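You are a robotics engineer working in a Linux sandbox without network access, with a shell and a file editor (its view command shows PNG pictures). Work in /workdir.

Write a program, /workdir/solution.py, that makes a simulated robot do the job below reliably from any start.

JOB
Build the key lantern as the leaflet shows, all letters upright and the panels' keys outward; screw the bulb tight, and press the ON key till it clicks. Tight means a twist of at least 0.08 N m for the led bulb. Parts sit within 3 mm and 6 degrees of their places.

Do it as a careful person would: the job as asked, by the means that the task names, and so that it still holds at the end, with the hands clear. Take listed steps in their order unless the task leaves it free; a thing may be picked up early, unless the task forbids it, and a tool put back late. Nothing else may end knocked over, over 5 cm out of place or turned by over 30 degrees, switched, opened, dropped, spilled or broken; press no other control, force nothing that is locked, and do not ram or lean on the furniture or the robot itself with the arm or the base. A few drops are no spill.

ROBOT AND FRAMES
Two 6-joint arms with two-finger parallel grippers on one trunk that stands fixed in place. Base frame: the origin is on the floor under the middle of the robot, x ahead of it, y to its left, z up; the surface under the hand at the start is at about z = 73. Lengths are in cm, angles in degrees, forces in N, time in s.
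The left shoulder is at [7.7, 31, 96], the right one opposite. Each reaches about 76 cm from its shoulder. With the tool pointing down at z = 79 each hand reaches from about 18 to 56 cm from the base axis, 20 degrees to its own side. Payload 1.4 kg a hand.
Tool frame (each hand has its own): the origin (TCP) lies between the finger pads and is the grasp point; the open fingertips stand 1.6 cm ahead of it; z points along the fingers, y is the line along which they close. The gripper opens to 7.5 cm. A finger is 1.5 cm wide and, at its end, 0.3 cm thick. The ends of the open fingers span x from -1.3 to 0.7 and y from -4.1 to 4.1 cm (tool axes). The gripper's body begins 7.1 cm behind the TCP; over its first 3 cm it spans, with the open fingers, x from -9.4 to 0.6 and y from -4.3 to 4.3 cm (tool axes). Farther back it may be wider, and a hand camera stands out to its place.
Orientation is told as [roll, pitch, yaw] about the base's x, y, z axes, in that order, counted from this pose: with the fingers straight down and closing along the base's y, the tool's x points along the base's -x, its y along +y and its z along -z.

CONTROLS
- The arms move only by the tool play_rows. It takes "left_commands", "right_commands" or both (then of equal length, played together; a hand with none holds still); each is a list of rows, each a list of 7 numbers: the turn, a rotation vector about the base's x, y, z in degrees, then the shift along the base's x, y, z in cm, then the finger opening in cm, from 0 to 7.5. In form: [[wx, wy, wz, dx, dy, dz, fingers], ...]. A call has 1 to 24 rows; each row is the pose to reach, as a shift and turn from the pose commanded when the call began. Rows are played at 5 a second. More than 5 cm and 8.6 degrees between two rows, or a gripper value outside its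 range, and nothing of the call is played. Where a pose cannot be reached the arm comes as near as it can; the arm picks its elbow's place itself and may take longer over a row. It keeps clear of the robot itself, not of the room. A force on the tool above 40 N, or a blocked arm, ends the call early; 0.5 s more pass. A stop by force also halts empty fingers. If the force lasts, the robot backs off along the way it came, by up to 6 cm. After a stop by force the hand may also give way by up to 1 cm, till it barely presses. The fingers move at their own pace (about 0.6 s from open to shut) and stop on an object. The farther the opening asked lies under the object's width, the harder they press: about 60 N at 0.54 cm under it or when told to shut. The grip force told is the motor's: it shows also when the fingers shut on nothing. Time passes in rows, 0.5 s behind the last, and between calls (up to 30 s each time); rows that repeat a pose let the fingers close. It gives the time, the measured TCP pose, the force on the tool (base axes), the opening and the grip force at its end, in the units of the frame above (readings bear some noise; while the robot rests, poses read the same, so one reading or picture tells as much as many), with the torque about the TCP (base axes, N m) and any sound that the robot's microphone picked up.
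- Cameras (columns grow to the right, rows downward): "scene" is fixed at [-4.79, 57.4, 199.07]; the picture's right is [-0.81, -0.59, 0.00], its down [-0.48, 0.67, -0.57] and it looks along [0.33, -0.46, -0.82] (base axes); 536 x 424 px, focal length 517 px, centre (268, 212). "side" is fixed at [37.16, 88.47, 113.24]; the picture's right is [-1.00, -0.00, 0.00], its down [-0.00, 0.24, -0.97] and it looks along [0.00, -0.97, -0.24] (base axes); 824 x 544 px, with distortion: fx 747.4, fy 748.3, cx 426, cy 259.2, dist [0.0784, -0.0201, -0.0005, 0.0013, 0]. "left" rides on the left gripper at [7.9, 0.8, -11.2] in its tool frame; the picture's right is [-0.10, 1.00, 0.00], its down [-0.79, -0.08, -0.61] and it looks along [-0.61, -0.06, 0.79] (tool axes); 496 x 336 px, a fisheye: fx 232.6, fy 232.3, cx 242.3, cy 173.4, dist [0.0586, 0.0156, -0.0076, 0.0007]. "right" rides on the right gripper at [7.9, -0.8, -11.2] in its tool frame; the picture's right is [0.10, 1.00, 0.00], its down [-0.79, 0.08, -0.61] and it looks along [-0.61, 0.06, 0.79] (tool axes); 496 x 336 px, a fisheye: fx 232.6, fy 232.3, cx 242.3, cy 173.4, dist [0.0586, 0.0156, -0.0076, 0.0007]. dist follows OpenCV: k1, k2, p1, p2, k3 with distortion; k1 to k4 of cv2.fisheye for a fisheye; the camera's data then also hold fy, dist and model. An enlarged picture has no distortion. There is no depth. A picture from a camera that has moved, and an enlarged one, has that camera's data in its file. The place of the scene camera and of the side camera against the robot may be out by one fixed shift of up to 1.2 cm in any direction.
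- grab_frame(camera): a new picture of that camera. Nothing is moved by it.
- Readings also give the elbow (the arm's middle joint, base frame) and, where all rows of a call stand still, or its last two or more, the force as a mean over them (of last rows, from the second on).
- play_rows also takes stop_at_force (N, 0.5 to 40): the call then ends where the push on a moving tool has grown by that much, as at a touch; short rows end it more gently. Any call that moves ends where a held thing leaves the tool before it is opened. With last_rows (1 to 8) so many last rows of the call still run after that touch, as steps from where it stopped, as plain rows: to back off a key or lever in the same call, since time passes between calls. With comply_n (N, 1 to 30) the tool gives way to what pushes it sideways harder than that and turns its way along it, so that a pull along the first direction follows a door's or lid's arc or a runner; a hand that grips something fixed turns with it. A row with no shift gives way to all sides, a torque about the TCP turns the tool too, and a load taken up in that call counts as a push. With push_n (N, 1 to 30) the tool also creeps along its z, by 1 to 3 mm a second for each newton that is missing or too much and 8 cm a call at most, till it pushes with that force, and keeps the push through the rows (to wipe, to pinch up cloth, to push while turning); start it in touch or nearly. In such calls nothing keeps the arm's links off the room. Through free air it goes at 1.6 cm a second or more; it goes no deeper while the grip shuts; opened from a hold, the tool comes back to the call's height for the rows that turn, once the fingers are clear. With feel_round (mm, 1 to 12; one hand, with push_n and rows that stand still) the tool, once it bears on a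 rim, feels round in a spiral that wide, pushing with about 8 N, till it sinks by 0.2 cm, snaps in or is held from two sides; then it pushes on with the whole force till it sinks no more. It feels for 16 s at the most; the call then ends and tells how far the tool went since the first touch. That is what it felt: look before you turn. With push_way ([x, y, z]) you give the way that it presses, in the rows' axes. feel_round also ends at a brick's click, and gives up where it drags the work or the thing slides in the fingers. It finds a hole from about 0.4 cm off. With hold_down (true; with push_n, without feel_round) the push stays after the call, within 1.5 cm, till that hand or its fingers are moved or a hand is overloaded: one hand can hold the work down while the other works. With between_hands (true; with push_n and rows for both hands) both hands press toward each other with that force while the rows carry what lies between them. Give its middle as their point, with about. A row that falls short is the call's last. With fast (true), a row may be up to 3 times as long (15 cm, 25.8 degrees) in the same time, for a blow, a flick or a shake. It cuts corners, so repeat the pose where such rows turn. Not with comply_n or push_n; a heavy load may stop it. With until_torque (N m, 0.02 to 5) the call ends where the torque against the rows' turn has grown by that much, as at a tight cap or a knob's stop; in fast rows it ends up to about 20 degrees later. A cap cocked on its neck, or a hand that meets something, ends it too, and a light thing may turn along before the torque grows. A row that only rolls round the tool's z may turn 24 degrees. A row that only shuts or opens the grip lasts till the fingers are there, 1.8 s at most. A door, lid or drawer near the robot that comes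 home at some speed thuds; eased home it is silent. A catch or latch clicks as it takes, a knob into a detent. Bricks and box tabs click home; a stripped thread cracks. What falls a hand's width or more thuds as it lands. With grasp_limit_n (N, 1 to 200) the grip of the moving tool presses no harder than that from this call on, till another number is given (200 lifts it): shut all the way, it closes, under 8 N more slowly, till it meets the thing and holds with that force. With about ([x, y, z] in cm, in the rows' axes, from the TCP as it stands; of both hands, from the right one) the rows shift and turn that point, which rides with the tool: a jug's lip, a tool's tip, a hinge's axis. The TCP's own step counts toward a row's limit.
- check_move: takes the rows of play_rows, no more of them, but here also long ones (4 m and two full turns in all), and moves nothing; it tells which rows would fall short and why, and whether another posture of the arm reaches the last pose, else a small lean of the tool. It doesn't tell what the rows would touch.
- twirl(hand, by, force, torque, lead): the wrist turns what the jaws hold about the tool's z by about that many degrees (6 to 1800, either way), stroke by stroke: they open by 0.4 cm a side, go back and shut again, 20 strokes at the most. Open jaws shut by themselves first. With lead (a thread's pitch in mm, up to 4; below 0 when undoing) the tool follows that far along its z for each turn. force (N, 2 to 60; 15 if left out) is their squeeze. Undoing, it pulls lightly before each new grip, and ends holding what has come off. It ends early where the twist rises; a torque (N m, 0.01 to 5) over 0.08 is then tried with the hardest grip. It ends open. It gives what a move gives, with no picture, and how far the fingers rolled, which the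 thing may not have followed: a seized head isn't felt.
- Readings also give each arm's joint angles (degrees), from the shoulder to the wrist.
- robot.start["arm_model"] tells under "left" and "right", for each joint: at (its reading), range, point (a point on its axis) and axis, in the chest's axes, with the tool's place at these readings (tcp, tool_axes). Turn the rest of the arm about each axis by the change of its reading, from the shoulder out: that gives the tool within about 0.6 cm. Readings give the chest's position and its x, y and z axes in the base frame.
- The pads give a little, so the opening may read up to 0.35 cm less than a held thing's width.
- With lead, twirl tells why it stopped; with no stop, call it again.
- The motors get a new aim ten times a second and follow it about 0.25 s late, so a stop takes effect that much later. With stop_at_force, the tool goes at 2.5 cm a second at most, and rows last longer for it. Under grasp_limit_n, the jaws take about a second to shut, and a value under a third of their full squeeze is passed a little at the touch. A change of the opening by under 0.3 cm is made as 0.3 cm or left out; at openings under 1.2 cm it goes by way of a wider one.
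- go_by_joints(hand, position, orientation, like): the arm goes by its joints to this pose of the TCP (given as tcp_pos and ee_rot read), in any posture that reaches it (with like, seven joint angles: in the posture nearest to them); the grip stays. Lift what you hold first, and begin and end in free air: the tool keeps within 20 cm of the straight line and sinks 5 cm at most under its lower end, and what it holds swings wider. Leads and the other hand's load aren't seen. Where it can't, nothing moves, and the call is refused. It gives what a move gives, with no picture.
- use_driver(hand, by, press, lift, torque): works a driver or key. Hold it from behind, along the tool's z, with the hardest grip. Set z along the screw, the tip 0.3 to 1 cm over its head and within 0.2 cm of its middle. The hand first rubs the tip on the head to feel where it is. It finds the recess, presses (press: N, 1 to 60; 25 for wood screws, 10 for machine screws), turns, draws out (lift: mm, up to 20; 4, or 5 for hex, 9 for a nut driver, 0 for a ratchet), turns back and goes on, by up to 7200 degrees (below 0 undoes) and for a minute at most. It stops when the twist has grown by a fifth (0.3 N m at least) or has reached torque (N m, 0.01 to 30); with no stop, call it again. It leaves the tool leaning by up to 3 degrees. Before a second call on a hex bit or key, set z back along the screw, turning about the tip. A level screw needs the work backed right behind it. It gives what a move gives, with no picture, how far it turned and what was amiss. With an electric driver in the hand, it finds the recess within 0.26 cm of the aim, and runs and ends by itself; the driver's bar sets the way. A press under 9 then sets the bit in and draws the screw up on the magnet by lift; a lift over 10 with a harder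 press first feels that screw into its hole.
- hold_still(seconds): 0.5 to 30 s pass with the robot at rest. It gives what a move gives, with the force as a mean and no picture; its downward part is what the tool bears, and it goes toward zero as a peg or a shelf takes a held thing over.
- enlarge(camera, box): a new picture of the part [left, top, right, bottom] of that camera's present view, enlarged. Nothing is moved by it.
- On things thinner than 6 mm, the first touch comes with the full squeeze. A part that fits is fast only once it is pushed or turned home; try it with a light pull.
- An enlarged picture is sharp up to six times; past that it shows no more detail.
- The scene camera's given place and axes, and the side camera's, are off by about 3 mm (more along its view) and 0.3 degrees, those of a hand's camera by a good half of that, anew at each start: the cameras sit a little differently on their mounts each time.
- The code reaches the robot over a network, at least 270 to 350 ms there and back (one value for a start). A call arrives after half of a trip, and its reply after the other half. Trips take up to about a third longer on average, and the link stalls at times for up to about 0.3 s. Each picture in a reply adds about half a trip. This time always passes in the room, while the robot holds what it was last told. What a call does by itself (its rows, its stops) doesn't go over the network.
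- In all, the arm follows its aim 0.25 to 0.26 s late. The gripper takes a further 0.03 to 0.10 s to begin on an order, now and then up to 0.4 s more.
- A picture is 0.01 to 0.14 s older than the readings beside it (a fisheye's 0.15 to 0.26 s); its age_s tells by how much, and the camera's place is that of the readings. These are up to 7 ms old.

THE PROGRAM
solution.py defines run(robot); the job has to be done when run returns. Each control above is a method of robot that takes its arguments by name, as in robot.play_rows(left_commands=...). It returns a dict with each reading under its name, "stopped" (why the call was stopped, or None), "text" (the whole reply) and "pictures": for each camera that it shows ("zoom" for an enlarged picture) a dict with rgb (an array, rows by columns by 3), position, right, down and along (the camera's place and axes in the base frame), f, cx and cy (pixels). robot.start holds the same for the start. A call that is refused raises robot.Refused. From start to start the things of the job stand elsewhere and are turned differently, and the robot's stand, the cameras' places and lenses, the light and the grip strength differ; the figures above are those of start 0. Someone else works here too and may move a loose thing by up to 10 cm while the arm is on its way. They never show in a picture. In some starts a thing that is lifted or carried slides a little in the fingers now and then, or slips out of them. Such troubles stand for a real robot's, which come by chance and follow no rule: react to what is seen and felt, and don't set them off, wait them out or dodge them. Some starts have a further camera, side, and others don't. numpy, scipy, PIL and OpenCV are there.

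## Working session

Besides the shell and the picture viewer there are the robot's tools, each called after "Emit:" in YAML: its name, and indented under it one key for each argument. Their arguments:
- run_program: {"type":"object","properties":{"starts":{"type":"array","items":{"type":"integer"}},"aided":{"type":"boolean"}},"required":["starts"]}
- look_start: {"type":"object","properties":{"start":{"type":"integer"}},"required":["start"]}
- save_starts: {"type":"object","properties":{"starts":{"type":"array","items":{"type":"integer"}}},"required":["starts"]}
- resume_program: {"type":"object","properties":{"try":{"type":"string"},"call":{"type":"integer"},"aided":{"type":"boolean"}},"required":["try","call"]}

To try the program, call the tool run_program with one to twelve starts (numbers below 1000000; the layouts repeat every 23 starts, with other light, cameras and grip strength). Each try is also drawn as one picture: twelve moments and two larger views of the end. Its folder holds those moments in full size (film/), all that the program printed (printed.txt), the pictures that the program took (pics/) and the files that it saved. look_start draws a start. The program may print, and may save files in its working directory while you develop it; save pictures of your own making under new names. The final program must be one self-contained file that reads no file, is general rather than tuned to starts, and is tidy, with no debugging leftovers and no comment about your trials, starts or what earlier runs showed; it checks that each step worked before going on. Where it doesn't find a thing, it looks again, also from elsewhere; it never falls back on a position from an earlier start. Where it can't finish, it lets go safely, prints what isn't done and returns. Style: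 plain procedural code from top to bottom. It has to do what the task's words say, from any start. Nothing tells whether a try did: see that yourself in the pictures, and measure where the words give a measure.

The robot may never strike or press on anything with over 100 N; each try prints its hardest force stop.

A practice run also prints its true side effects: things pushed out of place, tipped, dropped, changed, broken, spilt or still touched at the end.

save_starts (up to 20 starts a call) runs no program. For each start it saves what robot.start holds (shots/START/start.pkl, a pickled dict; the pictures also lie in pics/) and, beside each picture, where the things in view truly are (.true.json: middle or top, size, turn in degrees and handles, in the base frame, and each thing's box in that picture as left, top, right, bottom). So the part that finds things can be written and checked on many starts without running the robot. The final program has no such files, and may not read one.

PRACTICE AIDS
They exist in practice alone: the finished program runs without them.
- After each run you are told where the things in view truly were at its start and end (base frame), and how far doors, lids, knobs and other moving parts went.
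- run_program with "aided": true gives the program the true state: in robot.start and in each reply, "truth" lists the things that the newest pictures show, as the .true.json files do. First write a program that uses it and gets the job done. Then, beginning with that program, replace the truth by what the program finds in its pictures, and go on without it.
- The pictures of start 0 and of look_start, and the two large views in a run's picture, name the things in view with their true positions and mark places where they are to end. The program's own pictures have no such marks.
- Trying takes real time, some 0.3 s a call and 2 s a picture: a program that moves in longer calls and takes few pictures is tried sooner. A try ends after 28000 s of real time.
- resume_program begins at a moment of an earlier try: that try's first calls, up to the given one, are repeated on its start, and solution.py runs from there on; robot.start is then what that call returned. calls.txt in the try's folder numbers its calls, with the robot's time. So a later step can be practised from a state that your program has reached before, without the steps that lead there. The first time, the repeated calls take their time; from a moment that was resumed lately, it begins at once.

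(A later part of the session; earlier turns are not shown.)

```bash
cd /workdir; cat src/40* src/50*
```

```text
# ---------------------------------------------------------------- what the robot believes
# Each node has a pose on its parent (None is the room, and a hand's name its tool). The filter's state holds
# a twist for each node and, for each arm, the errors of its joints (offset, sag under weight, slack) and
# a shift of the whole arm.

CAMERAS = {hand: f"{hand} camera" for hand in HANDS}
SLOTS = {hand: slice(21 * i, 21 * i + 21) for i, hand in enumerate(HANDS)}
SLOTS.update({name: slice(42 + 6 * i, 48 + 6 * i) for i, name in enumerate([*CAMERAS.values(), *SHAPES])})
SIZE = 42 + 6 * (len(SLOTS) - 2)
SLACK = np.array([0.17, 0.16, 0.16, 0.26, 0.24, 0.24])
BACKLASH = np.array([0.12, 0.08, 0.04, 0.02, 0.09, 0.07])

world = SimpleNamespace(robot=None, poses={}, parents={}, errors={}, covariance=None, arms={}, placed={}, notes={})


def joint_error(hand, joints):
    """What the true joint angles have over their readings, backlash aside."""
    offset, sag, slack = world.errors[hand][:18].reshape(3, 6)
    return offset + sag * gravity(joints) + slack


def joints_now(hand):
    arm = world.arms[hand]
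    return arm.read + joint_error(hand, arm.read) - arm.side * BACKLASH


def base_of(hand):
    return shift(*world.errors[hand][18:])


def tool_at(hand, joints):
    return base_of(hand) @ forward(hand, joints)


def where(name):
    """The pose of a node or a tool in the base frame."""
    if name is None:
        return np.eye(4)
    if name in HANDS:
        return tool_at(name, joints_now(name))
    return where(world.parents[name]) @ world.poses[name]


def sensitivity(name):
    """How the filter's state moves a node, as a twist in the base frame."""
    if name is not None and name not in HANDS:
        matrix = sensitivity(world.parents[name])
        matrix[:, SLOTS[name]] = adjoint(where(name))
        return matrix
    matrix = np.zeros((6, SIZE))
    if name in HANDS:
        moves = adjoint(base_of(name)) @ jacobian(name, joints_now(name))
        matrix[:, SLOTS[name]] = np.c_[moves, moves * gravity(world.arms[name].read), moves, np.eye(6)[:, 3:]]
    return matrix


def relative_sensitivity(name, other):
    """How the filter's state moves a node against another, as a twist in the node's own frame."""
    return adjoint(inverse(where(name))) @ (sensitivity(name) - sensitivity(other))


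def correct(change):
    for hand in HANDS:
        world.errors[hand] = world.errors[hand] + change[SLOTS[hand]]
    for name in world.poses:
        world.poses[name] = world.poses[name] @ twisted(change[SLOTS[name]])


def observe(rows, misfit, noise):
    """Updates the filter with a linear measurement."""
    gain = world.covariance @ rows.T @ np.linalg.inv(rows @ world.covariance @ rows.T + np.diag(np.square(noise)))
    world.covariance = world.covariance - gain @ rows @ world.covariance
    correct(gain @ misfit)


def loosen(name, angle, length, frame=None):
    """Adds doubt to a node's pose, about the axes of a frame (by default the base's axes at the node)."""
    pose = where(name)
    to_own = adjoint(inverse(pose) @ (shift(*pose[:3, 3]) if frame is None else frame))
    spread = np.r_[np.radians(angle) * np.ones(3), length * np.ones(3)]
    world.covariance[SLOTS[name], SLOTS[name]] += to_own * spread ** 2 @ to_own.T


def assume(name, parent, pose, angle, length, frame=None):
    """Starts a node afresh at a pose on its parent."""
    world.parents[name], world.poses[name] = parent, pose
    world.covariance[SLOTS[name], :] = world.covariance[:, SLOTS[name]] = 0
    loosen(name, angle, length, frame)


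def forget(name):
    world.poses.pop(name, None)
    world.parents.pop(name, None)


def children(name):
    return [child for child in world.poses if world.parents[child] == name and child in SHAPES]


def known(name):
    return name is None or name in HANDS or name in world.poses and known(world.parents[name])


def things():
    return [name for name in SHAPES if known(name)]


def middle_of(name):
    bounds = np.array(SHAPES[name]["bounds"])
    return carry(where(name), [(bounds[:, :3] + bounds[:, 3:6]).max(0) / 2 + (bounds[:, :3] - bounds[:, 3:6]).min(0) / 2])[0]


def size_of(name):
    """The radius of a ball round a thing."""
    return norm(carry(where(name), skin(SHAPES[name]["bounds"])) - middle_of(name), axis=1).max()


def snapshot():
    return dict(world.poses), dict(world.parents), dict(world.errors), world.covariance.copy()


def restore(saved):
    world.poses, world.parents, world.errors, world.covariance = (item.copy() for item in saved)


def renew_slack(hand, travel):
    """A joint that has travelled takes up its slack anew."""
    kept = np.exp(-travel / 12)
    world.errors[hand] = world.errors[hand] * np.r_[np.ones(12), kept, np.ones(3)]
    scale, index = np.ones(SIZE), np.arange(SIZE)[SLOTS[hand]][12:18]
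    scale[index] = kept
    world.covariance *= np.outer(scale, scale)
    world.covariance[index, index] += (1 - kept ** 2) * SLACK ** 2

# ---------------------------------------------------------------- keeping clear

ROOM = [(shift(), bounds) for bounds in (  # the table, the robot's trunk, its mast and its arms' feet
    (60, 0, TABLE - 10, 45, 100, 10, 0), (0, 0, 43, 18.5, 46, 43.5, 0), (-4, 0, 140, 0, 0, 60, 7),
    (6, 30, 90, 0, 0, 8, 5.5), (6, -30, 90, 0, 0, 8, 5.5))]
UNSEEN = [(shift(), (50, 0, 82, 25, 70, 9.5, 0))]  # where tall things may stand that have not been found


def load_of(hand):
    """The things that move with a hand."""
    held = children(hand)
    return held + [child for name in held for child in children(name)]


def arm_balls(hand, joints, opening):
    groups = LINK_BALLS[:3] + [hand_balls(opening)]
    centres = [carry(base_of(hand) @ link, balls[:, :3]) for link, balls in zip(links(hand, joints), groups)]
    return np.concatenate(centres, -2), np.concatenate(groups)[:, 3]


def obstacles(hand, skip=()):
    """All that an arm must not hit: the room, the things and the other arm (with no hand given, neither arm)."""
    items = ROOM + UNSEEN * (not all(map(known, STANDING)))
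    for name in things():
        if name not in skip and not (hand and name in load_of(hand)):
            items += [(where(name), bounds) for bounds in SHAPES[name]["bounds"]]
    if hand:
        other = OTHER[hand]
        centres, radii = arm_balls(other, joints_now(other), world.arms[other].width)
        items += [(shift(), (*centre, 0, 0, radius + 3, radius + 3)) for centre, radius in zip(centres, radii) if radius > 1.3]
    return scene_of(items)


def scene_of(items):
    frames, bounds = (np.array(column, float) for column in zip(*items))
    return inverse(frames @ shift(*bounds[:, :3].T)), bounds[:, 3:]


def gaps(points, frame, size):
    """How far points lie outside one bound."""
    over = np.abs(points @ frame[:3, :3].T + frame[:3, 3]) - size[:3]
    x, y, z = np.moveaxis(over, -1, 0)
    flat = np.hypot(np.maximum(x, 0), np.maximum(y, 0)) + np.minimum(np.maximum(x, y), 0) - size[3]
    return np.hypot(np.maximum(flat, 0), np.maximum(z, 0)) + np.minimum(np.maximum(flat, z), 0)


def clearance(centres, radii, scene, enough=4.0):
    """The least gap between balls (last axis but one) and a scene, up to a gap that is enough."""
    shape, centres = centres.shape[:-1], centres.reshape(-1, 3)
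    least, radii = np.full(len(centres), enough), np.broadcast_to(radii, shape).ravel()
    lowest = centres[:, 2] - radii - enough
    for frame, size in zip(*scene):
        middle = -frame[:3, 3] @ frame[:3, :3]
        extent = (size[:3] + (size[3], size[3], 0)) @ np.abs(frame[:3, :3])
        near = np.flatnonzero(lowest < middle[2] + extent[2])
        for axis in (1, 0):
            near = near[np.abs(centres[near, axis] - middle[axis]) < extent[axis] + enough + radii[near]]
        least[near] = np.minimum(least[near], gaps(centres[near], frame, size) - radii[near])
    return least.reshape(shape).min(-1)


def skin(bounds):
    """Points on some bounds."""
    points = []
    for x, y, z, a, b, c, radius in bounds:
        for level in np.linspace(z - c, z + c, 2 + int(c)):
            points.append(circle(radius + a, level, x, y, 8) if radius else around(oblong(2 * a, 2 * b, level, x, y), 1 + int(max(a, b))))
    return np.concatenate(points)


def room_for(hand, joints, scene, opening, load=None):
    """The clearance of an arm in each posture, with a load given as points in the tool's frame."""
    centres, radii = arm_balls(hand, joints, opening)
    if load is not None:
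        centres = np.concatenate([centres, carry(tool_at(hand, joints), load)], -2)
        radii = np.r_[radii, np.zeros(len(load))]
    return clearance(centres, radii, scene)


def reach(hand, poses):
    """The true joint angles for tool poses, and their margin to the arm's limits."""
    joints, stretch = backward(hand, inverse(base_of(hand)) @ poses)
    read = joints - world.errors[hand][:6]
    return joints, np.minimum(np.minimum(read - LOWEST, HIGHEST - read).min(-1), stretch)


# ---------------------------------------------------------------- moving the arms

FRICTION = np.array([0.38, 1.2, 0.85, 0.85, 0.72, 0.75])
WEIGHTS = {"plinth": 4.5, "keycap": 0, "bulb": 0.15, "tube": 0.4, "post": 0.2, "panel": 0.6, "frame": 0.8, "roof": 0.7}


def read_pose(reply, hand):
    axes = Rotation.from_euler("xyz", reply[f"{hand}_ee_rot"], degrees=True).as_matrix()
    pose = shift(*reply[f"{hand}_tcp_pos"])
    pose[:3, :3] = axes
    return pose @ DOWN


def read_joints(reply, hand):
    return (backward(hand, read_pose(reply, hand))[0] + np.delete(reply[f"{hand}_joint angles"], 2)) / 2


def take_readings(reply):
    for hand, arm in world.arms.items():
        joints = read_joints(reply, hand)
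        renew_slack(hand, np.maximum(np.abs(joints - arm.read) - 0.1, 0))
        arm.read, arm.width = joints, reply[f"{hand}_gripper_width"]
    world.notes["reply"] = reply
    world.notes["heard"] += "".join(line for line in reply["text"].splitlines() if line.startswith("heard"))
    return reply["stopped"] or ("out of reach" if "out of reach" in reply["text"] else None)


def take_charge():
    """Makes the commanded poses known again, by commanding the poses that the arms are in."""
    for hand, arm in world.arms.items():
        arm.aim = np.clip(arm.read, LOWEST + 1, HIGHEST - 1)
        pose = forward(hand, arm.aim)
        angles = Rotation.from_matrix((pose @ DOWN)[:3, :3]).as_euler("xyz", degrees=True)
        try:
            take_readings(world.robot.go_by_joints(hand=hand, position=pose[:3, 3].tolist(), orientation=angles.tolist()))
        except world.robot.Refused:
            arm.aim = arm.read


def spaced(hand, corners, length, angle):
    """Postures along a way through corner postures, with steps no longer than given."""
    path = []
    for start, end in zip(corners, corners[1:]):
        poses = forward(hand, np.linspace(start, end, 7))
        far = norm(np.diff(poses[:, :3, 3], axis=0), axis=1).max() / length
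        turned = norm(turn_of(poses[1:] @ inverse(poses[:-1])), axis=1).max() / angle
        path += list(np.linspace(start, end, 2 + int(6 * max(far, turned)))[1:])


def play(hand, aims, opening=None, **options):
    """Commands joint angles, one set a row. Returns why the arm stopped early, if it did."""
    arm = world.arms[hand]
    arm.opening = arm.opening if opening is None else float(np.clip(opening, 0, 7.5))
    path = [arm.aim]
    for aim in np.clip(aims, LOWEST + 0.5, HIGHEST - 0.5):
        path += list(spaced(hand, [path[-1], aim], 4.9, 8.4))
    for first in range(1, len(path), 24):
        start, poses = forward(hand, arm.aim), forward(hand, path[first:first + 24])
        rows = np.c_[turn_of(poses @ inverse(start)), poses[:, :3, 3] - start[:3, 3], np.full(len(poses), arm.opening)]
        stopped = take_readings(world.robot.play_rows(**{f"{hand}_commands": rows.tolist()}, **options))
        arm.aim = path[first:first + 24][-1]
        if stopped:
            take_charge()
            return stopped
    return None


def aims_for(hand, path):
    """The commands that take the true joints along a path: ahead of it by each moving joint's friction."""
    arm = world.arms[hand]
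    path = np.asarray(path, float)
    aims, push, last = [], np.zeros(6), joints_now(hand)
    for joints in path:
        moving = np.abs(joints - last) > 0.12
        push, last = np.where(moving, np.sign(joints - last), push), np.where(moving, joints, last)
        arm.side = np.where(push == 0, arm.side, push)
        lag = np.where(push > 0, arm.lag[0], np.where(push < 0, arm.lag[1], arm.lag.mean(0)))
        aims.append(joints - joint_error(hand, joints) + arm.side * BACKLASH + lag)
    return np.array(aims)


def give(hand, joints, force, point):
    """How far each joint gives while the tool exerts a force at a point."""
    moves = jacobian(hand, joints)
    return np.degrees(np.degrees(force @ (moves[3:] + np.cross(moves[:3].T, point).T)) / 100 / STIFFNESS)


def bearing(hand, joints):
    """How far each joint gives under what the hand holds."""
    return sum((give(hand, joints, np.array([0, 0, WEIGHTS[kind(name)]]), carry(
        tool_at(hand, joints) @ inverse(where(hand)), [middle_of(name)])[0]) for name in children(hand)), np.zeros(6))


def drive(hand, path, opening=None, learn=False):
    """Moves along a path of true joint angles in free air. Slow moves teach the joints' friction."""
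    arm, asked = world.arms[hand], np.abs(path[-1] - joints_now(hand))
    loads = np.linspace(bearing(hand, path[0]), bearing(hand, path[-1]), len(path))
    stopped = play(hand, aims_for(hand, path) + loads, opening)
    if stopped:
        raise Trouble(f"the {hand} arm was stopped: {stopped}")
    short = arm.side * (path[-1] - joints_now(hand))
    for joint in np.flatnonzero(learn & (asked > 0.3)):
        side, way = arm.side[joint], int(arm.side[joint] < 0)
        lag = side * arm.lag[way, joint] + 0.8 * short[joint] - 0.5 * np.clip(short[joint], -0.35, 0.35)
        arm.lag[way, joint] = side * np.clip(lag, 0.3 * FRICTION[joint], 3 * FRICTION[joint])


def raised(hand, joints, count=120):
    """A posture, and random postures above and behind it."""
    pose, heading = tool_at(hand, joints), turn(z=(1 if hand == "right" else -1) * joints[0])
    up, back, pitch = (random.uniform(0, 1, (count, 3)) * random.uniform(0, 1, (count, 1)) * (24, 16, 40)).T
    poses = shift(*pose[:3, 3]) @ heading @ shift(-back, 0, up) @ turn(y=-pitch) @ inverse(heading) @ shift(*-pose[:3, 3]) @ pose
    found, margin = reach(hand, poses)
    return np.r_[[joints], found[margin > 2]]


def travel(hand, goal, opening=None):
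    """Takes an arm and its load to a posture by a way that keeps clear of everything. Empty fingers move half way."""
    arm, start, scene = world.arms[hand], joints_now(hand), obstacles(hand)
    load = [carry(inverse(where(hand)) @ where(name), skin(SHAPES[name]["bounds"])) for name in load_of(hand)]
    load, opening = (np.concatenate(load), None) if load else (None, opening)
    widths = (arm.width, arm.width if opening is None else opening)
    firsts, lasts = raised(hand, start), raised(hand, goal)
    ways = [(start, start, goal, goal)]
    ways += [(start, firsts[random.integers(len(firsts))], lasts[random.integers(len(lasts))], goal) for _ in range(250)]
    ways.sort(key=lambda way: np.abs(np.diff(way, axis=0) * (1, 1, 1, 0.7, 0.7, 0.5)).max(1).sum())
    ends = [room_for(hand, joints, scene, width, load) for joints, width in zip((start, goal), widths)]
    best = (-np.inf, None)
    for way in ways[:20] + ways[20::4]:
        way = [corner for corner, before in zip(way, (None,) + way) if before is None or (corner != before).any()]
        path = spaced(hand, way, 1.5, 5)
        steps, half = np.arange(1, len(path) + 1), len(path) // 2
        wanted = np.minimum(np.minimum(ends[0] + 0.3 * steps - 0.4, ends[1] + 0.3 * steps[::-1] - 0.4), 3)
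        spare = min((room_for(hand, path[part], scene, width, load) - wanted[part]).min()
                    for part, width in zip((slice(half + 1), slice(half, None)), widths))
        best = max(best, (spare, way), key=lambda item: item[0])
        if spare >= 0:
            break
    if best[0] < -2:
        raise Trouble(f"no clear way for the {hand} arm")
    legs = [spaced(hand, leg, 4.2, 7.3) for leg in zip(best[1], best[1][1:])]
    path = np.concatenate([np.r_[leg, leg[-1:]] for leg in legs] + [[goal, goal]])
    half = (len(path) - 2) // 2 * (abs(widths[0] - widths[1]) > 0.3)
    if half:
        drive(hand, path[:half])
    drive(hand, path[half:], opening)


def straight(hand, pose, step=1.0):
    """Moves the tool to a pose in a straight line."""
    now = where(hand)
    count = 2 + int(max(norm(pose[:3, 3] - now[:3, 3]) / step, norm(turn_of(pose @ inverse(now))) / (3 * step)))
    shares = np.arange(1, count + 1) / count
    path, margin = reach(hand, between(now, pose, 1 - (1 - shares) ** 1.4))
    if margin.min() < 0:
        raise Trouble(f"the {hand} arm cannot reach")
    drive(hand, path, learn=True)


def backed(tools, distance, along):
    """Tool poses moved back along their fingers, or else up."""
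    return tools @ shift(z=-distance) if along else shift(z=distance) @ tools


def lift(hand, height, along=False):
    """Raises the tool, or draws it back along its fingers, as straight as the joints' limits allow."""
    shares = np.linspace(0, 1, 3 + int(height))[1:]
    drive(hand, reach(hand, backed(where(hand), height * (1 - (1 - shares) ** 1.4), along))[0])


def settle(hand, pose, tolerance=0.2):
    """Goes straight to a pose, and on until the readings agree."""
    for _ in range(3):
        straight(hand, pose)
        if norm(where(hand)[:3, 3] - pose[:3, 3]) < tolerance:
            break


def relax(hand):
    """Takes the push off an arm and leaves it where it is."""
    arm = world.arms[hand]
    play(hand, [arm.read + arm.lag.mean(0)] * 2)


def fingers(hand, opening, force=200):
    """Moves the fingers alone, with the arm relaxed, until they are there or press on something."""
    arm = world.arms[hand]
    for _ in range(3):
        play(hand, [arm.read + arm.lag.mean(0)] * 4, opening, grasp_limit_n=force)
        if abs(arm.width - arm.opening) < 0.3 or world.notes["reply"][f"{hand}_grip_force"] > 0.7 * min(force, 30):
            break


def camera_pose(picture):
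    pose = shift(*picture["position"])
    pose[:3, :3] = Rotation.from_matrix(np.array([picture[key] for key in ("right", "down", "along")]).T).as_matrix()
    return pose


def station(hand, far, bearing, pitch, height=98.0):
    """A posture above the table from which the camera looks down and outward."""
    pose = shift(*SHOULDER[:2], height) @ turn(z=bearing) @ shift(far) @ turn(y=-pitch) @ DOWN
    return reach(hand, MIRROR[hand] @ pose @ MIRROR[hand])[0]


def first_doubt(hand):
    """The covariance of an arm's errors. They leave the tool's position nearly right in the middle of its range."""
    joints = station(hand, 40, -10, 0, 80)
    moves = (adjoint(shift(*-forward(hand, joints)[:3, 3])) @ jacobian(hand, joints))[3:]
    ties = np.eye(21)
    ties[18:, :12] = -np.c_[moves, moves * gravity(joints)]
    spread = np.r_[0.7, 0.7, 0.7, 3, 3, 3, np.full(6, 0.7), SLACK, np.full(3, 0.4)]
    return ties * spread ** 2 @ ties.T


def wake_up(robot):
    world.robot, world.covariance = robot, np.zeros((SIZE, SIZE))
    world.notes.update(heard="", moved=[], tried=[])
    for hand in HANDS:
        joints, lens = read_joints(robot.start, hand), robot.start["pictures"][hand]
        mount = inverse(forward(hand, joints)) @ camera_pose(lens)
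        world.arms[hand] = SimpleNamespace(read=joints, aim=joints, side=np.zeros(6), lag=np.array([FRICTION, -FRICTION]),
                                           opening=7.5, width=7.5, mount=mount, lens=lens, table=BRIGHT_TABLE)
        world.errors[hand] = np.zeros(21)
        world.covariance[SLOTS[hand], SLOTS[hand]] = first_doubt(hand)
        assume(CAMERAS[hand], hand, mount, 0.25, 0.16)
    take_charge()
```

```bash
cd /workdir; cat src/60*
```

```text
# ---------------------------------------------------------------- matching edges

def project(lens, points):
    """Pixels for points in the camera's frame."""
    flat = points[..., :2] / np.maximum(points[..., 2:], 0.1)
    if lens.get("model") == "fisheye":
        radius = norm(points[..., :2], axis=-1, keepdims=True) + 1e-9
        angle = np.arctan2(radius, points[..., 2:])
        flat = points[..., :2] / radius * angle * np.polyval([*lens["dist"][::-1], 1], angle ** 2)
    return flat * (lens["f"], lens.get("fy", lens["f"])) + (lens["cx"], lens["cy"])


def photograph(hand, target=None, radius=None):
    """A picture from a hand's camera: all of its view, or a ball round a target enlarged."""
    arm = world.arms[hand]
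    if target is None:
        picture = world.robot.grab_frame(camera=hand)["pictures"][hand]
    else:
        point, size = carry(inverse(where(CAMERAS[hand])), [target])[0], np.array(arm.lens["rgb"].shape[1::-1])
        half = np.clip(arm.lens["f"] * np.arctan(radius / norm(point)), 42, 130)
        middle = np.clip(project(arm.lens, point), half, size - half)
        picture = world.robot.enlarge(camera=hand, box=np.r_[middle - half, middle + half].tolist())["pictures"]["zoom"]
    seen = backward(hand, camera_pose(picture) @ inverse(arm.mount))[0]
    arm.read = np.where(np.abs(seen - arm.read) < 0.15, (seen + arm.read) / 2, seen)
    image = cv2.GaussianBlur(8 * np.sqrt(picture["rgb"].astype(np.float32) + 4), (0, 0), 1.0)
    return {**picture, "hand": hand, "image": image, "maps": {}}


def outlines(form, eye):
    """The sharp edges of a shape, with the outlines that its round parts show to an eye."""
    lines = list(form["lines"])
    for x, y, r0, z0, r1, z1 in form["cones"]:
        away = eye[:2] - (x, y)
        cosine = (r0 + (r1 - r0) / (z1 - z0) * (eye[2] - z0)) / max(norm(away), 1e-6)
        for side in (-1, 1) * bool(abs(cosine) < 1):
            angle = np.arctan2(away[1], away[0]) + side * np.arccos(cosine)
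            lines.append([(x + r * np.cos(angle), y + r * np.sin(angle), z) for r, z in ((r0, z0), (r1, z1))])
    for radius in form["balls"]:
        share = (radius / norm(eye)) ** 2
        axes = np.linalg.svd(eye[None])[2]
        ring = share * eye + circle(radius * np.sqrt(1 - share), 0, count=36) @ axes[[1, 2, 0]]
        lines += [line for line in wires(ring)["lines"] if line[:, 2].min() > -0.65 * radius]
    return np.array(lines)


def hidden(points, eye, hulls):
    """Which points lie behind or in any of some convex hulls."""
    planes, starts = np.concatenate(hulls), np.cumsum([0] + [len(planes) for planes in hulls[:-1]])
    height = planes[:, :3] @ points.T + planes[:, 3:] + 0.03
    slope = planes[:, :3] @ (eye - points).T
    share = -height / np.where(np.abs(slope) < 1e-9, 1e-9, slope)
    enters = np.maximum.reduceat(np.where(slope < 0, share, 0), starts)
    leaves = np.minimum.reduceat(np.where(slope >= 0, share, 1), starts)
    return (np.maximum(enters, 0) < np.minimum(leaves, 1)).any(0)


def in_sight(hand, points, tool=None, skip=()):
    """Which points are hidden from a hand's camera by no thing and no hand, were the tool at a pose."""
    tool = where(hand) if tool is None else tool
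    eye, clear = (tool @ world.poses[CAMERAS[hand]])[:3, 3], np.ones(len(points), bool)
    blockers = [(tool if each == hand else where(each), hand_hulls(world.arms[each].width), 20) for each in HANDS]
    blockers += [(tool @ inverse(where(hand)) @ where(name) if name in load_of(hand) else where(name),
                  SHAPES[name]["hulls"], 20 if "board" in name else 13) for name in things() if name not in skip]
    for pose, hulls, size in blockers:
        back = inverse(pose)
        near = clear & (norm(np.cross(unit(points - eye), pose[:3, 3] - eye), axis=1) < size)
        if near.any():
            clear[near] = ~hidden(carry(back, points[near]), carry(back, [eye])[0], hulls)
    return clear


def in_camera(view, name):
    return inverse(where(CAMERAS[view["hand"]])) @ where(name)


def edge_samples(view, name):
    """Points along the visible edges of a thing: their places, directions and the length each stands for."""
    pose = in_camera(view, name)
    lines = outlines(SHAPES[name], inverse(pose)[:3, 3])
    ends = project(view, carry(pose, lines.reshape(-1, 3))).reshape(-1, 2, 2)
    pixels = norm(ends[:, 1] - ends[:, 0], axis=1)
    counts = np.clip(np.ceil(pixels / 8), 1, 150).astype(int) * (pixels > 2)
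    index = np.repeat(np.arange(len(lines)), counts)
    shares = (np.arange(len(index)) - np.repeat(np.cumsum(counts) - counts, counts) + 0.5) / counts[index]
    spans = (lines[:, 1] - lines[:, 0])[index]
    points = lines[index, 0] + shares[:, None] * spans
    seen = carry(pose, points)
    at = project(view, seen)
    keep = (seen[:, 2] > 3) & (at > 4).all(1) & (at < np.array(view["rgb"].shape[1::-1]) - 4).all(1)
    keep[keep] = in_sight(view["hand"], carry(where(name), points[keep]))
    return points[keep], unit(spans[keep]), (norm(spans, axis=1) / counts[index])[keep]


def imaged(view, pose, points, directions):
    """Where edge points show, their edges' normals, and how the pixels move with the thing's twist."""
    seen = carry(pose, points)
    at = project(view, seen)
    slopes = np.stack([project(view, seen + 0.001 * axis) - at for axis in pose[:3, :3].T], -1) / 0.001
    along = unit(np.einsum("nij,nj->ni", slopes, directions))
    return at, along[:, ::-1] * (1, -1), np.concatenate([np.cross(points[:, None], slopes), slopes], -1)


def nearest_edges(view, at, normals, span):
    """How far along each normal the likeliest edge lies, and how sure it is."""
    steps, profile = np.arange(-span - 2, span + 3), 0
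    for side in (-1.5, 0, 1.5):
        grid = ((at + side * normals[:, ::-1] * (1, -1))[:, None] + steps[:, None] * normals[:, None] - 0.5).astype(np.float32)
        profile = profile + cv2.remap(view["image"], grid, None, cv2.INTER_LINEAR, borderMode=cv2.BORDER_REPLICATE) / 3
    slope = norm(profile[:, 2:] - profile[:, :-2], axis=2) / 2
    before, here, after = slope[:, :-2], slope[:, 1:-1], slope[:, 2:]
    merit = ((here > before) & (here >= after)) * np.minimum(here, 4) * np.exp(-2 * (steps[2:-2] / span) ** 2)
    best = np.arange(len(at)), merit.argmax(1)
    a, b, c = before[best], here[best], after[best]
    offset = steps[2:-2][best[1]] + np.clip((a - c) / np.minimum(2 * (a - 2 * b + c), -1e-6), -0.5, 0.5)
    return offset, np.clip((b - 0.8) / 1.7, 0, 1) * (merit[best] > 0)


def edge_maps(view, radius):
    """For eight directions, how much of an edge of that direction lies within a radius of each pixel."""
    maps = view["maps"]
    if 0 not in maps:
        x, y = (cv2.Sobel(view["image"], cv2.CV_32F, *order) / 8 for order in ((1, 0), (0, 1)))
        xx, xy, yy = (cv2.GaussianBlur((a * b).sum(2), (0, 0), 1.0) for a, b in ((x, x), (x, y), (y, y)))
        maps[0] = []
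        for angle in np.arange(8) * np.pi / 8:
            across = np.maximum(np.cos(angle) ** 2 * xx + np.sin(2 * angle) * xy + np.sin(angle) ** 2 * yy, 0)
            strength = np.sqrt(across) - 1.3 * np.sqrt(np.maximum(xx + yy - across, 0))
            maps[0].append(np.clip((strength - 0.6) / 2.5, 0, 1).astype(np.float32))
    if radius not in maps:
        box = np.ones((radius + 1, radius + 1), np.uint8)
        maps[radius] = np.array([cv2.blur(cv2.dilate(item, box), box.shape) for item in maps[0]])
    return maps[radius]


def hunt(view, at, normals, motion, covariance):
    """Searches the poses that a covariance allows, from coarse to fine, for the twist that fits edges best."""
    root = np.linalg.cholesky(covariance + 1e-10 * np.eye(6))
    some = random.permutation(len(at))[:300]
    at, moves = at[some], motion[some].reshape(-1, 6) @ root
    _, gains, axes = np.linalg.svd(moves / np.sqrt(len(at)), full_matrices=False)
    if gains[0] < 1.2:
        return np.zeros(6)
    bins = np.round(np.arctan2(normals[some, 1], normals[some, 0]) * 8 / np.pi).astype(int) % 8
    moves, (height, width) = (axes @ moves.T).astype(np.float32), view["image"].shape[:2]
    radius = next((r for r in (2, 4, 8, 16) if np.prod(np.maximum(3 * gains / r, 1)) < 2000), 32)
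    elite, spread = np.zeros((1, 6)), np.full(6, 1.3)
    for radius in [r for r in (32, 16, 8, 4, 2) if r <= radius] + [2]:
        count = 3000 if len(elite) == 1 else 1200
        trials = np.r_[elite, elite[random.integers(len(elite), size=count)] + random.normal(size=(count, 6)) * spread]
        x, y = np.moveaxis((at.astype(np.float32) + (trials.astype(np.float32) @ moves).reshape(len(trials), -1, 2)).astype(np.int32), -1, 0)
        fit = edge_maps(view, radius).ravel()[(bins * height + np.clip(y, 0, height - 1)) * width + np.clip(x, 0, width - 1)]
        elite = trials[np.argsort(0.003 * (trials ** 2).sum(1) - fit.mean(1))[:16]]
        spread = np.minimum(0.45 * radius / gains, 0.6)
    return root @ axes.T @ elite[0]


def match(view, names):
    """Fits things that move together to a picture and updates the filter.

    Returns the share of edges found, and as evidence the length of those found less that of those missed.
    """
    camera, prior = CAMERAS[view["hand"]], world.covariance
    samples = {name: edge_samples(view, name) for name in names}
    if sum(len(points) for points, _, _ in samples.values()) < 15:
        return 0.0, -np.inf
    leader = relative_sensitivity(names[0], camera)
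    doubt = leader @ prior @ leader.T
    moves = [(carry(link, points), directions @ link[:3, :3].T) for name, (points, directions, _) in samples.items()
             for link in [inverse(where(names[0])) @ where(name)]]
    twist = hunt(view, *imaged(view, in_camera(view, names[0]), *map(np.concatenate, zip(*moves))), doubt)
    moved = prior @ leader.T @ np.linalg.solve(doubt + 1e-10 * np.eye(6), twist)
    correct(moved)
    for step, span in enumerate((7, 5, 4, 3, 3)):
        if step in (0, 2):
            samples = {name: edge_samples(view, name) for name in names}
        rows, information, pull, found = [], [], [], []
        for name, (points, directions, lengths) in samples.items():
            if len(points):
                at, normals, motion = imaged(view, in_camera(view, name), points, directions)
                slopes = np.einsum("ni,nij->nj", normals, motion)
                offset, sure = nearest_edges(view, at, normals, span)
                noise = 0.35 ** 2 + 0.018 ** 2 * (slopes[:, 3:] ** 2).sum(1)
                weights = sure * lengths / 1.5 / noise / (1 + offset ** 2 / (noise + (span / 4) ** 2))
                floor = np.eye(6) + (slopes.T * weights @ slopes) * np.r_[np.full(3, 0.001), np.full(3, 0.01)] ** 2
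                information.append(np.linalg.solve(floor, slopes.T * weights @ slopes))
                pull.append(np.linalg.solve(floor, slopes.T @ (weights * offset)))
                rows.append(relative_sensitivity(name, camera))
                found.append(np.c_[sure * np.exp(-offset ** 2 / (2 * noise + 1.5)), lengths])
        if not rows:
            return 0.0, -np.inf
        weighted = np.concatenate([item @ row for item, row in zip(information, rows)])
        gain = prior @ np.concatenate(rows).T
        gain = gain @ np.linalg.inv(np.eye(len(weighted)) + weighted @ gain)
        change = gain @ (np.concatenate(pull) + weighted @ moved) - moved
        correct(change)
        moved = moved + change
    posterior = prior - gain @ weighted @ prior
    world.covariance = (posterior + posterior.T) / 2
    found, lengths = np.concatenate(found).T
    return np.average(found, weights=lengths), (found - 0.45) @ lengths


def confirm(view, names, least=0.4):
    """Matches things and keeps the result only if enough of their edges are there."""
    saved = snapshot()
    quality = match(view, names)[0]
    if quality < least:
        restore(saved)
    return quality >= least


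def plausible(view, name):
    """Whether a thing can be where it has been fitted: a held one reaches between the pads, and the bulb shows pale."""
    if world.parents[name] in HANDS:
        pads = carry(inverse(world.poses[name]), [(x, 0, z) for x in (-0.6, 0.6) for z in (0, 0.8, 1.6)])
        if clearance(pads, 0.0, scene_of([(shift(), bounds) for bounds in SHAPES[name]["bounds"]])) > 0.4:
            return False
    return name != "bulb" or pale_globe(view)


def refit(view, name, angle, length, frame=None, utmost=15):
    """Matches a thing that may have moved a little, or much more if that fits clearly better. Returns the quality."""
    saved, results = snapshot(), []
    for scale, handicap in ((1, 0), (4, 0.05), (12, 0.08)):
        restore(saved)
        loosen(name, np.minimum(np.multiply(angle, scale), utmost), np.multiply(length, scale), frame)
        quality, evidence = match(view, [name])
        if not plausible(view, name) or np.isinf(evidence):
            quality, evidence = 0.0, -100.0
        results.append((evidence - handicap * (abs(evidence) + 12), quality, snapshot(), scale))
    _, quality, best, scale = max(results, key=lambda result: result[0])
    restore(best if quality > 0.45 else saved)
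    report("refit", name, view, [quality, float(scale), *[result[0] for result in results]])
    return quality


def camera_tools(hand, target, distance, towards, spread, count):
    """Random tool poses from which a hand's camera sees a target from about one of some directions."""
    out = unit(np.resize(towards, (count, 3)) + random.normal(size=(count, 3)) * spread)
    aside = unit(np.cross(out, random.normal(size=(count, 3))))
    rays = shift(*(target + out * distance * random.uniform(0.9, 1.35, (count, 1))).T)
    rays[:, :3, :3] = np.stack([np.cross(out, aside), aside, -out], -1)
    tools = rays @ turn(y=random.uniform(12, 19, count)) @ turn(x=random.uniform(-12, 12, count))
    return tools @ shift(*-world.poses[CAMERAS[hand]][:3, 3])


def viewpoints(hand, target, distance, towards):
    """Free postures from which a hand's camera sees a target from about one of some directions, best first, and their costs."""
    tools = camera_tools(hand, target, distance, towards, 0.5, 12000)
    out = unit((tools @ world.poses[CAMERAS[hand]])[:, :3, 3] - target)
    joints, margin = reach(hand, tools)
    costs = np.degrees(np.arccos((out @ towards.T).max(1))) + 0.25 * np.abs(joints - joints_now(hand)).max(1)
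    order = np.argsort(costs)
    order = order[margin[order] > 5][:2500]
    order = order[room_for(hand, joints[order], obstacles(hand), 7.5) > 3] if len(order) else order
    order = np.r_[order[:30], order[30::len(order) // 70 + 1]]
    return list(zip(joints[order], costs[order]))


def go_and_view(hand, target, distance, towards, points, skip=()):
    """Takes a hand's camera to where it sees a target and most of some points, from farther off if it must."""
    best = (np.inf, None)
    for farther in (0, 6, 12):
        for joints, cost in viewpoints(hand, target, distance + farther, unit(np.reshape(towards, (-1, 3)))):
            unseen = 1 - in_sight(hand, points, tool_at(hand, joints), skip).mean()
            best = min(best, (cost + 150 * unseen + 4 * farther, joints), key=lambda item: item[0])
        if best[0] < 110:
            break
    if best[1] is None:
        raise Trouble(f"the {hand} camera finds no place to look from")
    travel(hand, best[1], 7.5)
```

```bash
cd /workdir; cat src/70*
```

```text
# ---------------------------------------------------------------- finding things

# Mean and spread of log(red / green), log(blue / green) and log(green), each less that of the table.
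COLOURS = {"table": ((0, 0, -0.05), (0.045, 0.04, 0.22)), "walnut": ((0.16, 0.03, -0.62), (0.075, 0.055, 0.25)),
           "white": ((-0.11, 0.2, 0.08), (0.06, 0.06, 0.2)), "green": ((-0.16, 0.14, -0.5), (0.07, 0.045, 0.25)),
           "yellow": ((0.03, -0.44, -0.1), (0.07, 0.12, 0.2)), "beech": ((0.13, -0.18, -0.3), (0.055, 0.07, 0.3)),
           "brass": ((0.24, -0.7, -0.6), (0.12, 0.28, 0.35)), "red": ((0.8, 0.11, -1.0), (0.22, 0.1, 0.45)),
           "gray": ((-0.11, 0.27, -1.2), (0.08, 0.06, 0.5))}
BRIGHT_TABLE = np.array([5.44, 5.3, 5.06])
AREA = np.array([(20, -68), (70, 58)])
STATIONS = np.array([(23, -30, 4), (22, 10, 4), (43, 12, 12), (46, -32, 14)])  # reach, bearing and pitch of the tool
HEADINGS = turn(z=np.arange(0, 360, 30))

# The turns after which a thing looks nearly the same.
LIKENESSES = {"plinth": shift(y=-1.6) @ QUARTERS @ shift(y=1.6), "keycap": QUARTERS,
              "panel": products(shift(z=5.5), turn(y=[0, 180]), shift(z=-5.5), QUARTERS[::2]),
              "post": products(shift(z=5.6), turn(x=[0, 180]), shift(z=-5.6), QUARTERS)}


def ground(points, skip=None):
    """The height of the table, board or plinth under some points."""
    heights = np.full(points.shape[:-1], TABLE)
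    for name in SUPPORTS:
        if known(name) and name != skip:
            top = SHAPES[name]["bounds"][0]
            inside = (np.abs(carry(inverse(where(name)), points) - top[:3])[..., :2] < top[3:5]).all(-1)
            heights[inside] = where(name)[2, 3]
    return heights


def sampled(view, image, points):
    """An image's values where points of the base frame show; its border stands for all that is out of view."""
    at = project(view, carry(inverse(where(CAMERAS[view["hand"]])), points))
    x, y = np.moveaxis(np.clip(at, 0, np.array(image.shape[1::-1]) - 1).astype(int), -1, 0)
    return image[y, x]


def tones_of(logs):
    return np.stack([logs[..., 0] - logs[..., 1], logs[..., 2] - logs[..., 1], logs[..., 1]], -1)


def colour_odds(view):
    """For each colour, how likely each pixel is to have it. The table, even overexposed, is the reference."""
    logs, brightest = np.log(np.pad(view["rgb"][1:-1, 1:-1], ((1, 1), (1, 1), (0, 0))).astype(np.float32) + 8), np.log(260)
    table = sampled(view, logs, np.c_[random.uniform((32, -65), (68, 55), (4000, 2)), np.full(4000, TABLE)])
    table = table[(table[:, 1] > 4.4) & (table[:, 2] < table[:, 1] - 0.08)]
    table = np.median(table[table[:, 1] >= np.median(table[:, 1]) - 0.2], 0) if len(table) else BRIGHT_TABLE
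    table = np.where(table < brightest, table, np.maximum(table, table[2] + (0.38, 0.24, 0)))
    world.arms[view["hand"]].table, odds, tones = table, {}, tones_of(logs)
    for colour, ((red, blue, green), spread) in COLOURS.items():
        mean = tones_of(np.minimum(table + green + (red, 0, blue), brightest))
        odds[colour] = np.exp(-0.5 * (((tones - mean) / spread) ** 2).sum(-1))
    total = sum(odds.values()) + 0.01
    return {colour: (item / total).astype(np.float32) for colour, item in odds.items()}


def colour_maps(view):
    """The colours' odds, less what belongs to known things. Others may lie on the flat ones, and a panel on any."""
    if "colours" not in view:
        view["colours"] = colour_odds(view)
    maps = {colour: item.copy() for colour, item in view["colours"].items()}
    for name in things():
        for index, bounds in enumerate(SHAPES[name]["bounds"]):
            points = carry(in_camera(view, name), skin([bounds + (0, 0, 0, 0.15, 0.15, 0.15, 0)]))
            if (points[:, 2] > 1).any():
                outline = cv2.convexHull(project(view, points[points[:, 2] > 1]).astype(np.int32))
                flat = name == "frame" or name in SUPPORTS and index == 0
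                for colour in {SHAPES[name]["spots"][0][0]} | (set() if flat else set(maps) - {"yellow"}):
                    cv2.fillConvexPoly(maps[colour], outline, 0)
    return maps


def colour_scores(view, maps, name, poses):
    """How well a thing's colours fit a picture at each pose."""
    return sum(weight * sampled(view, maps[colour], carry(poses, points)).mean(1) for colour, weight, points in SHAPES[name]["spots"])


def tumbled(view, maps, name, pose):
    """Tilts, turns and lifts a rough pose at random until the colours of a thing that may lie anyhow fit best."""
    points, best = SHAPES[name]["spots"][0][2], pose[None]
    middle, angles = shift(*points.mean(0)), (20, 20, 20) if name in PANELS else (5, 5, 0)
    ray = unit(where(CAMERAS[view["hand"]])[:3, 3] - (pose @ middle)[:3, 3])
    for step in np.geomspace(1, 0.1, 9):
        turns, moves, nearer = np.split(random.normal(size=(250, 7)) * step * (*angles, 1, 1, 1, 3), (3, 6), 1)
        poses = shift(*(moves + nearer * ray).T) @ best[random.integers(len(best), size=250)]
        poses = np.r_[best, poses @ middle @ turn(*turns.T) @ inverse(middle)]
        heights = carry(poses, points)[..., 2] - TABLE
        unlikely = heights.max(1) / (20 * angles[0]) + 0.3 * np.maximum(0.2 - heights.min(1), 0)
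        best = poses[np.argsort(unlikely - colour_scores(view, maps, name, poses))[:8]]
    return best[0]


def guesses(view, name):
    """The two places where a thing's colours fit a wide picture best, each as likely resting poses."""
    maps, rests = colour_maps(view), np.array(RESTS[name][0])
    colour, _, points = SHAPES[name]["spots"][0]
    middle, size = points.mean(0), norm(points - points.mean(0), axis=1).max()

    def poses_of(trials):
        poses = turn(z=trials[:, 2]) @ rests[trials[:, 3].astype(int)]
        poses[:, :2, 3] += trials[:, :2] - carry(poses, [middle])[:, 0, :2]
        poses[:, 2, 3] += TABLE if name in STANDING else ground(trials[:, :3])
        return poses

    def scores_of(trials):
        return colour_scores(view, maps, name, poses_of(trials))

    def refined(best, freedom):
        for step in (1.0, 0.5, 0.25):
            near = best + random.normal(size=(100, 4)) * step * (0.5 + size / 12, 0.5 + size / 12, freedom, 0)
            near = np.r_[[best], near]
            best = near[scores_of(near).argmax()]
        return best

    facing = name in STANDING and name != "plinth"
    low, high = ((64, -35), (90, 25)) if name == "leaflet" else AREA
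    trials = np.c_[random.uniform(low, high, (40000, 2)), random.uniform(-1, 1, 40000) * (45 if facing else 180) - 90,
                   random.integers(len(rests), size=40000)]
    trials = trials[norm(trials[:, :2] - where(CAMERAS[view["hand"]])[:2, 3], axis=1) < 33 + size]
    probes = points[random.integers(len(points), size=(len(trials), 2))]
    trials = trials[sampled(view, maps[colour], carry(poses_of(trials), probes)).min(1) > 0.4][:4000]
    places = []
    while len(trials) and len(places) < 2:
        starts = trials[np.argsort(-scores_of(trials))[:4]]
        best = max((refined(start, 5 + 50 / size) for start in starts), key=lambda trial: scores_of(trial[None])[0])
        if name in RACKED:
            poses = np.array([tumbled(view, maps, name, pose) for pose in poses_of(np.r_[starts, [best] * 4])])
        else:
            others = [(*best[:2], best[2] + yaw, rest) for rest in range(len(rests)) for yaw in range(0, 360, 30)]
            others = np.array([best] + [refined(np.array(other), 0) for other in others if size < 6])
            poses = poses_of(others[np.argsort(0.06 * others[:, 3] - scores_of(others))])
        scores = colour_scores(view, maps, name, poses)
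        if scores.max() < 0.5:
            break
        places.append(poses[scores > 0.7 * scores.max()])
        trials = trials[norm(trials[:, :2] - best[:2], axis=1) > size + 2]
    return places


def recognise(view, name, poses, angle, length, parent=None):
    """Tries poses for a thing on a picture and keeps the best. Returns its quality, evidence and lead in evidence."""
    saved, results = snapshot(), []
    for pose in poses:
        restore(saved)
        assume(name, parent, inverse(where(parent)) @ pose, angle, length, where(parent) if parent in HANDS else None)
        results.append((*match(view, [name] + children(name)), snapshot()))
    results.sort(key=lambda result: -result[1])
    quality, evidence, best = results[0]
    restore(best)
    return quality, evidence, evidence - max([0] + [result[1] for result in results[1:]])


def tones_at(view, points):
    return tones_of(np.log(sampled(view, view["rgb"], points) + 8.0) - world.arms[view["hand"]].table)


def rightly_coloured(view, name):
    """Whether enough of what shows of the keycap is red, or of a white thing bright and whiter than the table."""
    colour, _, points = SHAPES[name]["spots"][0]
    points = carry(where(name), points)
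    tones = tones_at(view, points[in_sight(view["hand"], points, skip=[name])])
    if colour == "red":
        return np.sum(tones[:, 0] > 0.25) >= 0.4 * len(tones)
    white, table = (norm(((tones - COLOURS[key][0]) / COLOURS[key][1])[:, :2], axis=1) for key in ("white", "table"))
    return np.sum((white < table) & (tones[:, 2] > -0.4)) > len(tones) / 2


def pale_globe(view):
    """Whether the bulb shows pale all over where it is believed to be. The socket's brass collar has the same outline."""
    centre = where("bulb")[:3, 3]
    axes = np.linalg.svd([where(CAMERAS[view["hand"]])[:3, 3] - centre])[2]
    points = centre + np.concatenate([circle(radius, 0, count=12) for radius in (0.5, 1, 1.4)]) @ axes[[1, 2, 0]]
    red, blue, _ = tones_at(view, points[in_sight(view["hand"], points, skip=["bulb", "plinth"])]).T
    return np.sum((red > 0.1) | (blue < -0.2)) < 6


def read_letters(view):
    """Turns the keycap's believed pose by quarters, where its letters fit clearly better so."""
    saved, pose = snapshot(), where("keycap")
    lead = recognise(view, "keycap", pose @ QUARTERS, 2, 0.1, world.parents["keycap"])[2]
    report("letters", "keycap", view, [lead, norm(turn_of(inverse(pose) @ where("keycap")))])
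    if lead < 1.2 or norm(turn_of(inverse(pose) @ where("keycap"))) < 45:
        restore(saved)


def identify(view, name, poses):
    """Fits the best of some rough poses, and then the best of its likenesses. Returns the quality, or 0 for no fit."""
    saved, tilt = snapshot(), RESTS[name][1]
    angle, length = ((tilt, tilt, 5), (2, 2, 0.05)) if name in STANDING else ((tilt, tilt, 11), (0.7, 0.7, 0.5))
    recognise(view, name, poses, angle, length)
    poses = where(name) @ LIKENESSES.get(kind(name), [np.eye(4)])
    restore(saved)
    quality, evidence, _ = recognise(view, name, poses, np.minimum(angle, 5), length)
    report("identify", name, view, [quality, evidence, float(rightly_coloured(view, name))])
    needed = min(1.5 * size_of(name), 25) + 9 * len(children(name)) * (name != "plinth")
    if quality < 0.58 or evidence < needed or name in ("keycap", "bulb", "tube") and not rightly_coloured(view, name):
        restore(saved)
        return 0.0
    return quality


def lay_down(name):
    """Tells the filter that a loose thing's lowest points lie on what is under them."""
    points = carry(where(name), np.unique(np.reshape(SHAPES[name]["lines"], (-1, 3)), axis=0))
    points = np.r_[points, np.reshape([where(name)[:3, 3] - (0, 0, radius) for radius in SHAPES[name]["balls"]], (-1, 3))]
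    heights = ground(points)
    spaces = points[:, 2] - heights
    low = np.flatnonzero((spaces < spaces.min() + 0.15) & (np.ptp(ground(points[:, None] + square(0.6, 0)), axis=1) == 0))
    under = [board for board in SUPPORTS if np.allclose(heights[low], where(board)[2, 3])] or [None]
    if -2 < spaces.min() < 0.7 and len(low):
        moves = sensitivity(name) - sensitivity(under[0])
        rows = moves[5] + np.outer(points[low, 1], moves[0]) - np.outer(points[low, 0], moves[1])
        observe(rows, -spaces[low], np.full(len(low), 0.025 * np.sqrt(len(low))))


def search(wide, name):
    """Looks for a thing in a wide picture, and checks each likely place on an enlarged one."""
    for poses in guesses(wide, name):
        assume(name, None, poses[0], 1, 1)
        view = wide if name == "leaflet" else photograph(wide["hand"], middle_of(name), size_of(name) + 2)
        forget(name)
        if identify(view, name, poses[0] @ LIKENESSES[name] if name == "plinth" else poses):
            return True
    return False


def park(hand):
    goal = station(hand, 24, 50, 12, 100)
    if np.abs(joints_now(hand) - goal).max() > 8:
        travel(hand, goal)


def fill_racks():
    """The posts and panels stand in the racks of boards that are yet to be found."""
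    for board in SUPPORTS[1:]:
        assume(board, None, shift(), 0, 0)
    for name, x, yaw in zip(POSTS, (-8.4, -2.8, 2.8, 8.4), (180, 90, 180, 270)):
        assume(name, "post board", shift(x, 8.73, 2.05) @ turn(z=yaw), 0.7, 0.1)
    for name, y in zip(PANELS, PANEL_ROWS):
        assume(name, "panel board", shift(-5, y) @ turn(x=2), 1.0, 0.12)
    for board in SUPPORTS[1:]:
        forget(board)


def review(view, skip=None):
    """Fits every standing or lying thing that a picture shows, and returns the names of those that fit."""
    return [name for name in things() if world.parents[name] is None and name not in ("leaflet", skip)
            and confirm(view, [name] + [child for child in children(name) if child != skip], 0.55)]


def share_shown(view, name):
    """How much of a thing lies in a picture with nothing else in front of it."""
    points = carry(where(name), skin(SHAPES[name]["bounds"]))
    seen = carry(inverse(where(CAMERAS[view["hand"]])), points)
    at = project(view, seen)
    inside = (seen[:, 2] > 3) & (at > 0).all(1) & (at < view["rgb"].shape[1::-1]).all(1)
    return np.mean(inside & in_sight(view["hand"], points, skip=[name] + children(name)))


def look_round(hand, skip):
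    """Makes sure that nobody has moved the things that stand or lie near a hand."""
    view = photograph(hand)
    for name in things():
        near = norm((middle_of(name) - where(hand)[:3, 3])[:2]) < 18 + size_of(name)
        if near and world.parents[name] is None and name not in ("leaflet", skip) and share_shown(view, name) > 0.4:
            saved = snapshot()
            quality, evidence = match(view, [name] + children(name))
            restore(saved)
            report("round", name, view, [share_shown(view, name), quality, evidence])
            if quality < 0.35 and np.isfinite(evidence) and world.notes["moved"].count(name) < 2:
                world.notes["moved"].append(name)
                raise Trouble(f"the {name} has been moved")


def find(names, first="right"):
    """Looks over the table with both hands, from other places each round, until the things are found."""
    for attempt in range(4):
        for hand in sorted(HANDS, key=lambda hand: hand != first):
            for far, bearing, pitch in STATIONS + random.normal(size=STATIONS.shape) * (2, 12, 0) * (attempt > 1):
                if all(map(known, names)):
                    break
                park(OTHER[hand])
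                travel(hand, station(hand, far, bearing, pitch), 7.5 * (attempt % 3 < 2))
                view = photograph(hand)
                review(view)
                report("wide", hand, view)
                for name in names:
                    if not known(name) and (name in STANDING or all(map(known, SUPPORTS))):
                        search(view, name)
    missing = [name for name in names if not known(name)]
    if missing:
        raise Trouble("cannot find the " + ", ".join(missing))


def nearer_hand(point):
    return HANDS[int(point[1] < 0)]


def resting(name):
    """The pose believed of a thing, and every way that it could rest there."""
    poses = products(HEADINGS, np.array(RESTS[name][0]))
    poses[:, :3, 3] += middle_of(name) - carry(poses, carry(inverse(where(name)), [middle_of(name)]))[:, 0]
    return np.r_[[where(name)], poses]


def close_view(name, towards=(0, 0, 1)):
    """Takes a camera to a thing and returns an enlarged picture of it."""
    middle = middle_of(name)
    hand = min(HANDS, key=lambda hand: (hand != nearer_hand(middle)) + 2 * (bool(load_of(hand)) and abs(middle[1]) < 20))
    park(OTHER[hand])
    points = carry(where(name), skin(SHAPES[name]["bounds"]))
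    go_and_view(hand, middle, 19 + size_of(name), towards, points + unit(points - middle) * 0.5 + (0, 0, 0.5), [name] + children(name))
    return photograph(hand, middle, size_of(name) + 2.5)


def examine(name):
    """Makes sure on a close picture how a thing lies, and seeks it anew if it is gone."""
    for attempt in range(8):
        if not known(name):
            find([name])
        middle, parent = middle_of(name), world.parents[name]
        view = close_view(name, carry(turn(z=110 * attempt), [(-0.35, -0.25, 1)])[0])
        review(view, name)
        if parent:
            if refit(view, name, 1.0, 0.15) > 0.55 and norm(middle_of(name) - middle) < 0.6:
                return
        else:
            quality = identify(view, name, resting(name) if size_of(name) < 5.5 else [where(name)])
            if quality > 0.72 - 0.03 * attempt and share_shown(view, name) > 0.6 - 0.06 * attempt:
                if name not in STANDING:
                    lay_down(name)
                return
            if quality:
                continue
        if attempt % 2:
            forget(name)
            if not search(photograph(view["hand"]), name):
                find([name], nearer_hand(middle))
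    raise Trouble(f"cannot make out how the {name} lies")


def stripe(view, name, quarter):
    """How surely one face of a post shows the dark stripe of a groove, or below zero that it shows none."""
    face = where(name) @ quarter
    points = carry(face, [(0.9, y, z) for y in (-0.58, 0, 0.58) for z in np.linspace(3, 10.8, 12)])
    left, middle, right = np.log(sampled(view, view["rgb"], points)[:, 1] + 8.0).reshape(3, -1)
    seen = in_sight(view["hand"], points, skip=[name]).reshape(3, -1).all(0)
    facing = unit(where(CAMERAS[view["hand"]])[:3, 3] - points.mean(0)) @ face[:3, 0]
    return (facing > 0.25) * np.clip((np.minimum(left, right) - middle) / 0.2 - 0.5, -1, 1)[seen].sum()


def rack_view(board, side):
    """A close picture of a board's rack from its front and one side, with all in it fitted."""
    for _ in range(3):
        view = close_view(board, where(board)[:3, :3] @ (side, -0.6, 1))
        if confirm(view, [board] + children(board), 0.55):
            return view
        examine(board)
    raise Trouble(f"cannot make out the rack on the {board}")


def read_posts():
    """Looks which way the posts' grooves face."""
    stripes = np.zeros((4, 4))
    for side in (-0.5, 0.5):
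        view = rack_view("post board", side)
        stripes += [[stripe(view, name, quarter) for quarter in QUARTERS] for name in POSTS]
    for name, scores in zip(POSTS, stripes + np.roll(stripes, -1, 1)):
        assume(name, "post board", world.poses[name] @ QUARTERS[np.argmax(scores + (6, 0, 0, 0))], 0.7, 0.1)
    report("posts", None, view, stripes.round().astype(int).tolist())


def read_panels():
    """Looks which way the panels' keys face, and which two panels are red."""
    hand, redness = rack_view("panel board", 0)["hand"], {}
    for name in PANELS:
        view, saved, pose = photograph(hand, middle_of(name) + (0, 0, 2), 6), snapshot(), where(name)
        lead = recognise(view, name, pose @ QUARTERS[::2], 0.7, 0.1, "panel board")[2]
        if lead < 8:
            restore(saved)
        keys = carry(where(name), [(x, -0.8, z) for x in (-2.9, -1, 1, 2.9) for z in (5.5, 7.5, 8.1)])
        redness[name] = np.average(tones_at(view, keys)[:, 0], weights=0.01 + in_sight(hand, keys, skip=[name]))
        report("rack", name, view, [lead, redness[name], norm(turn_of(inverse(pose) @ where(name)))])
    world.notes["red"] = sorted(PANELS, key=redness.get)[2:]
```

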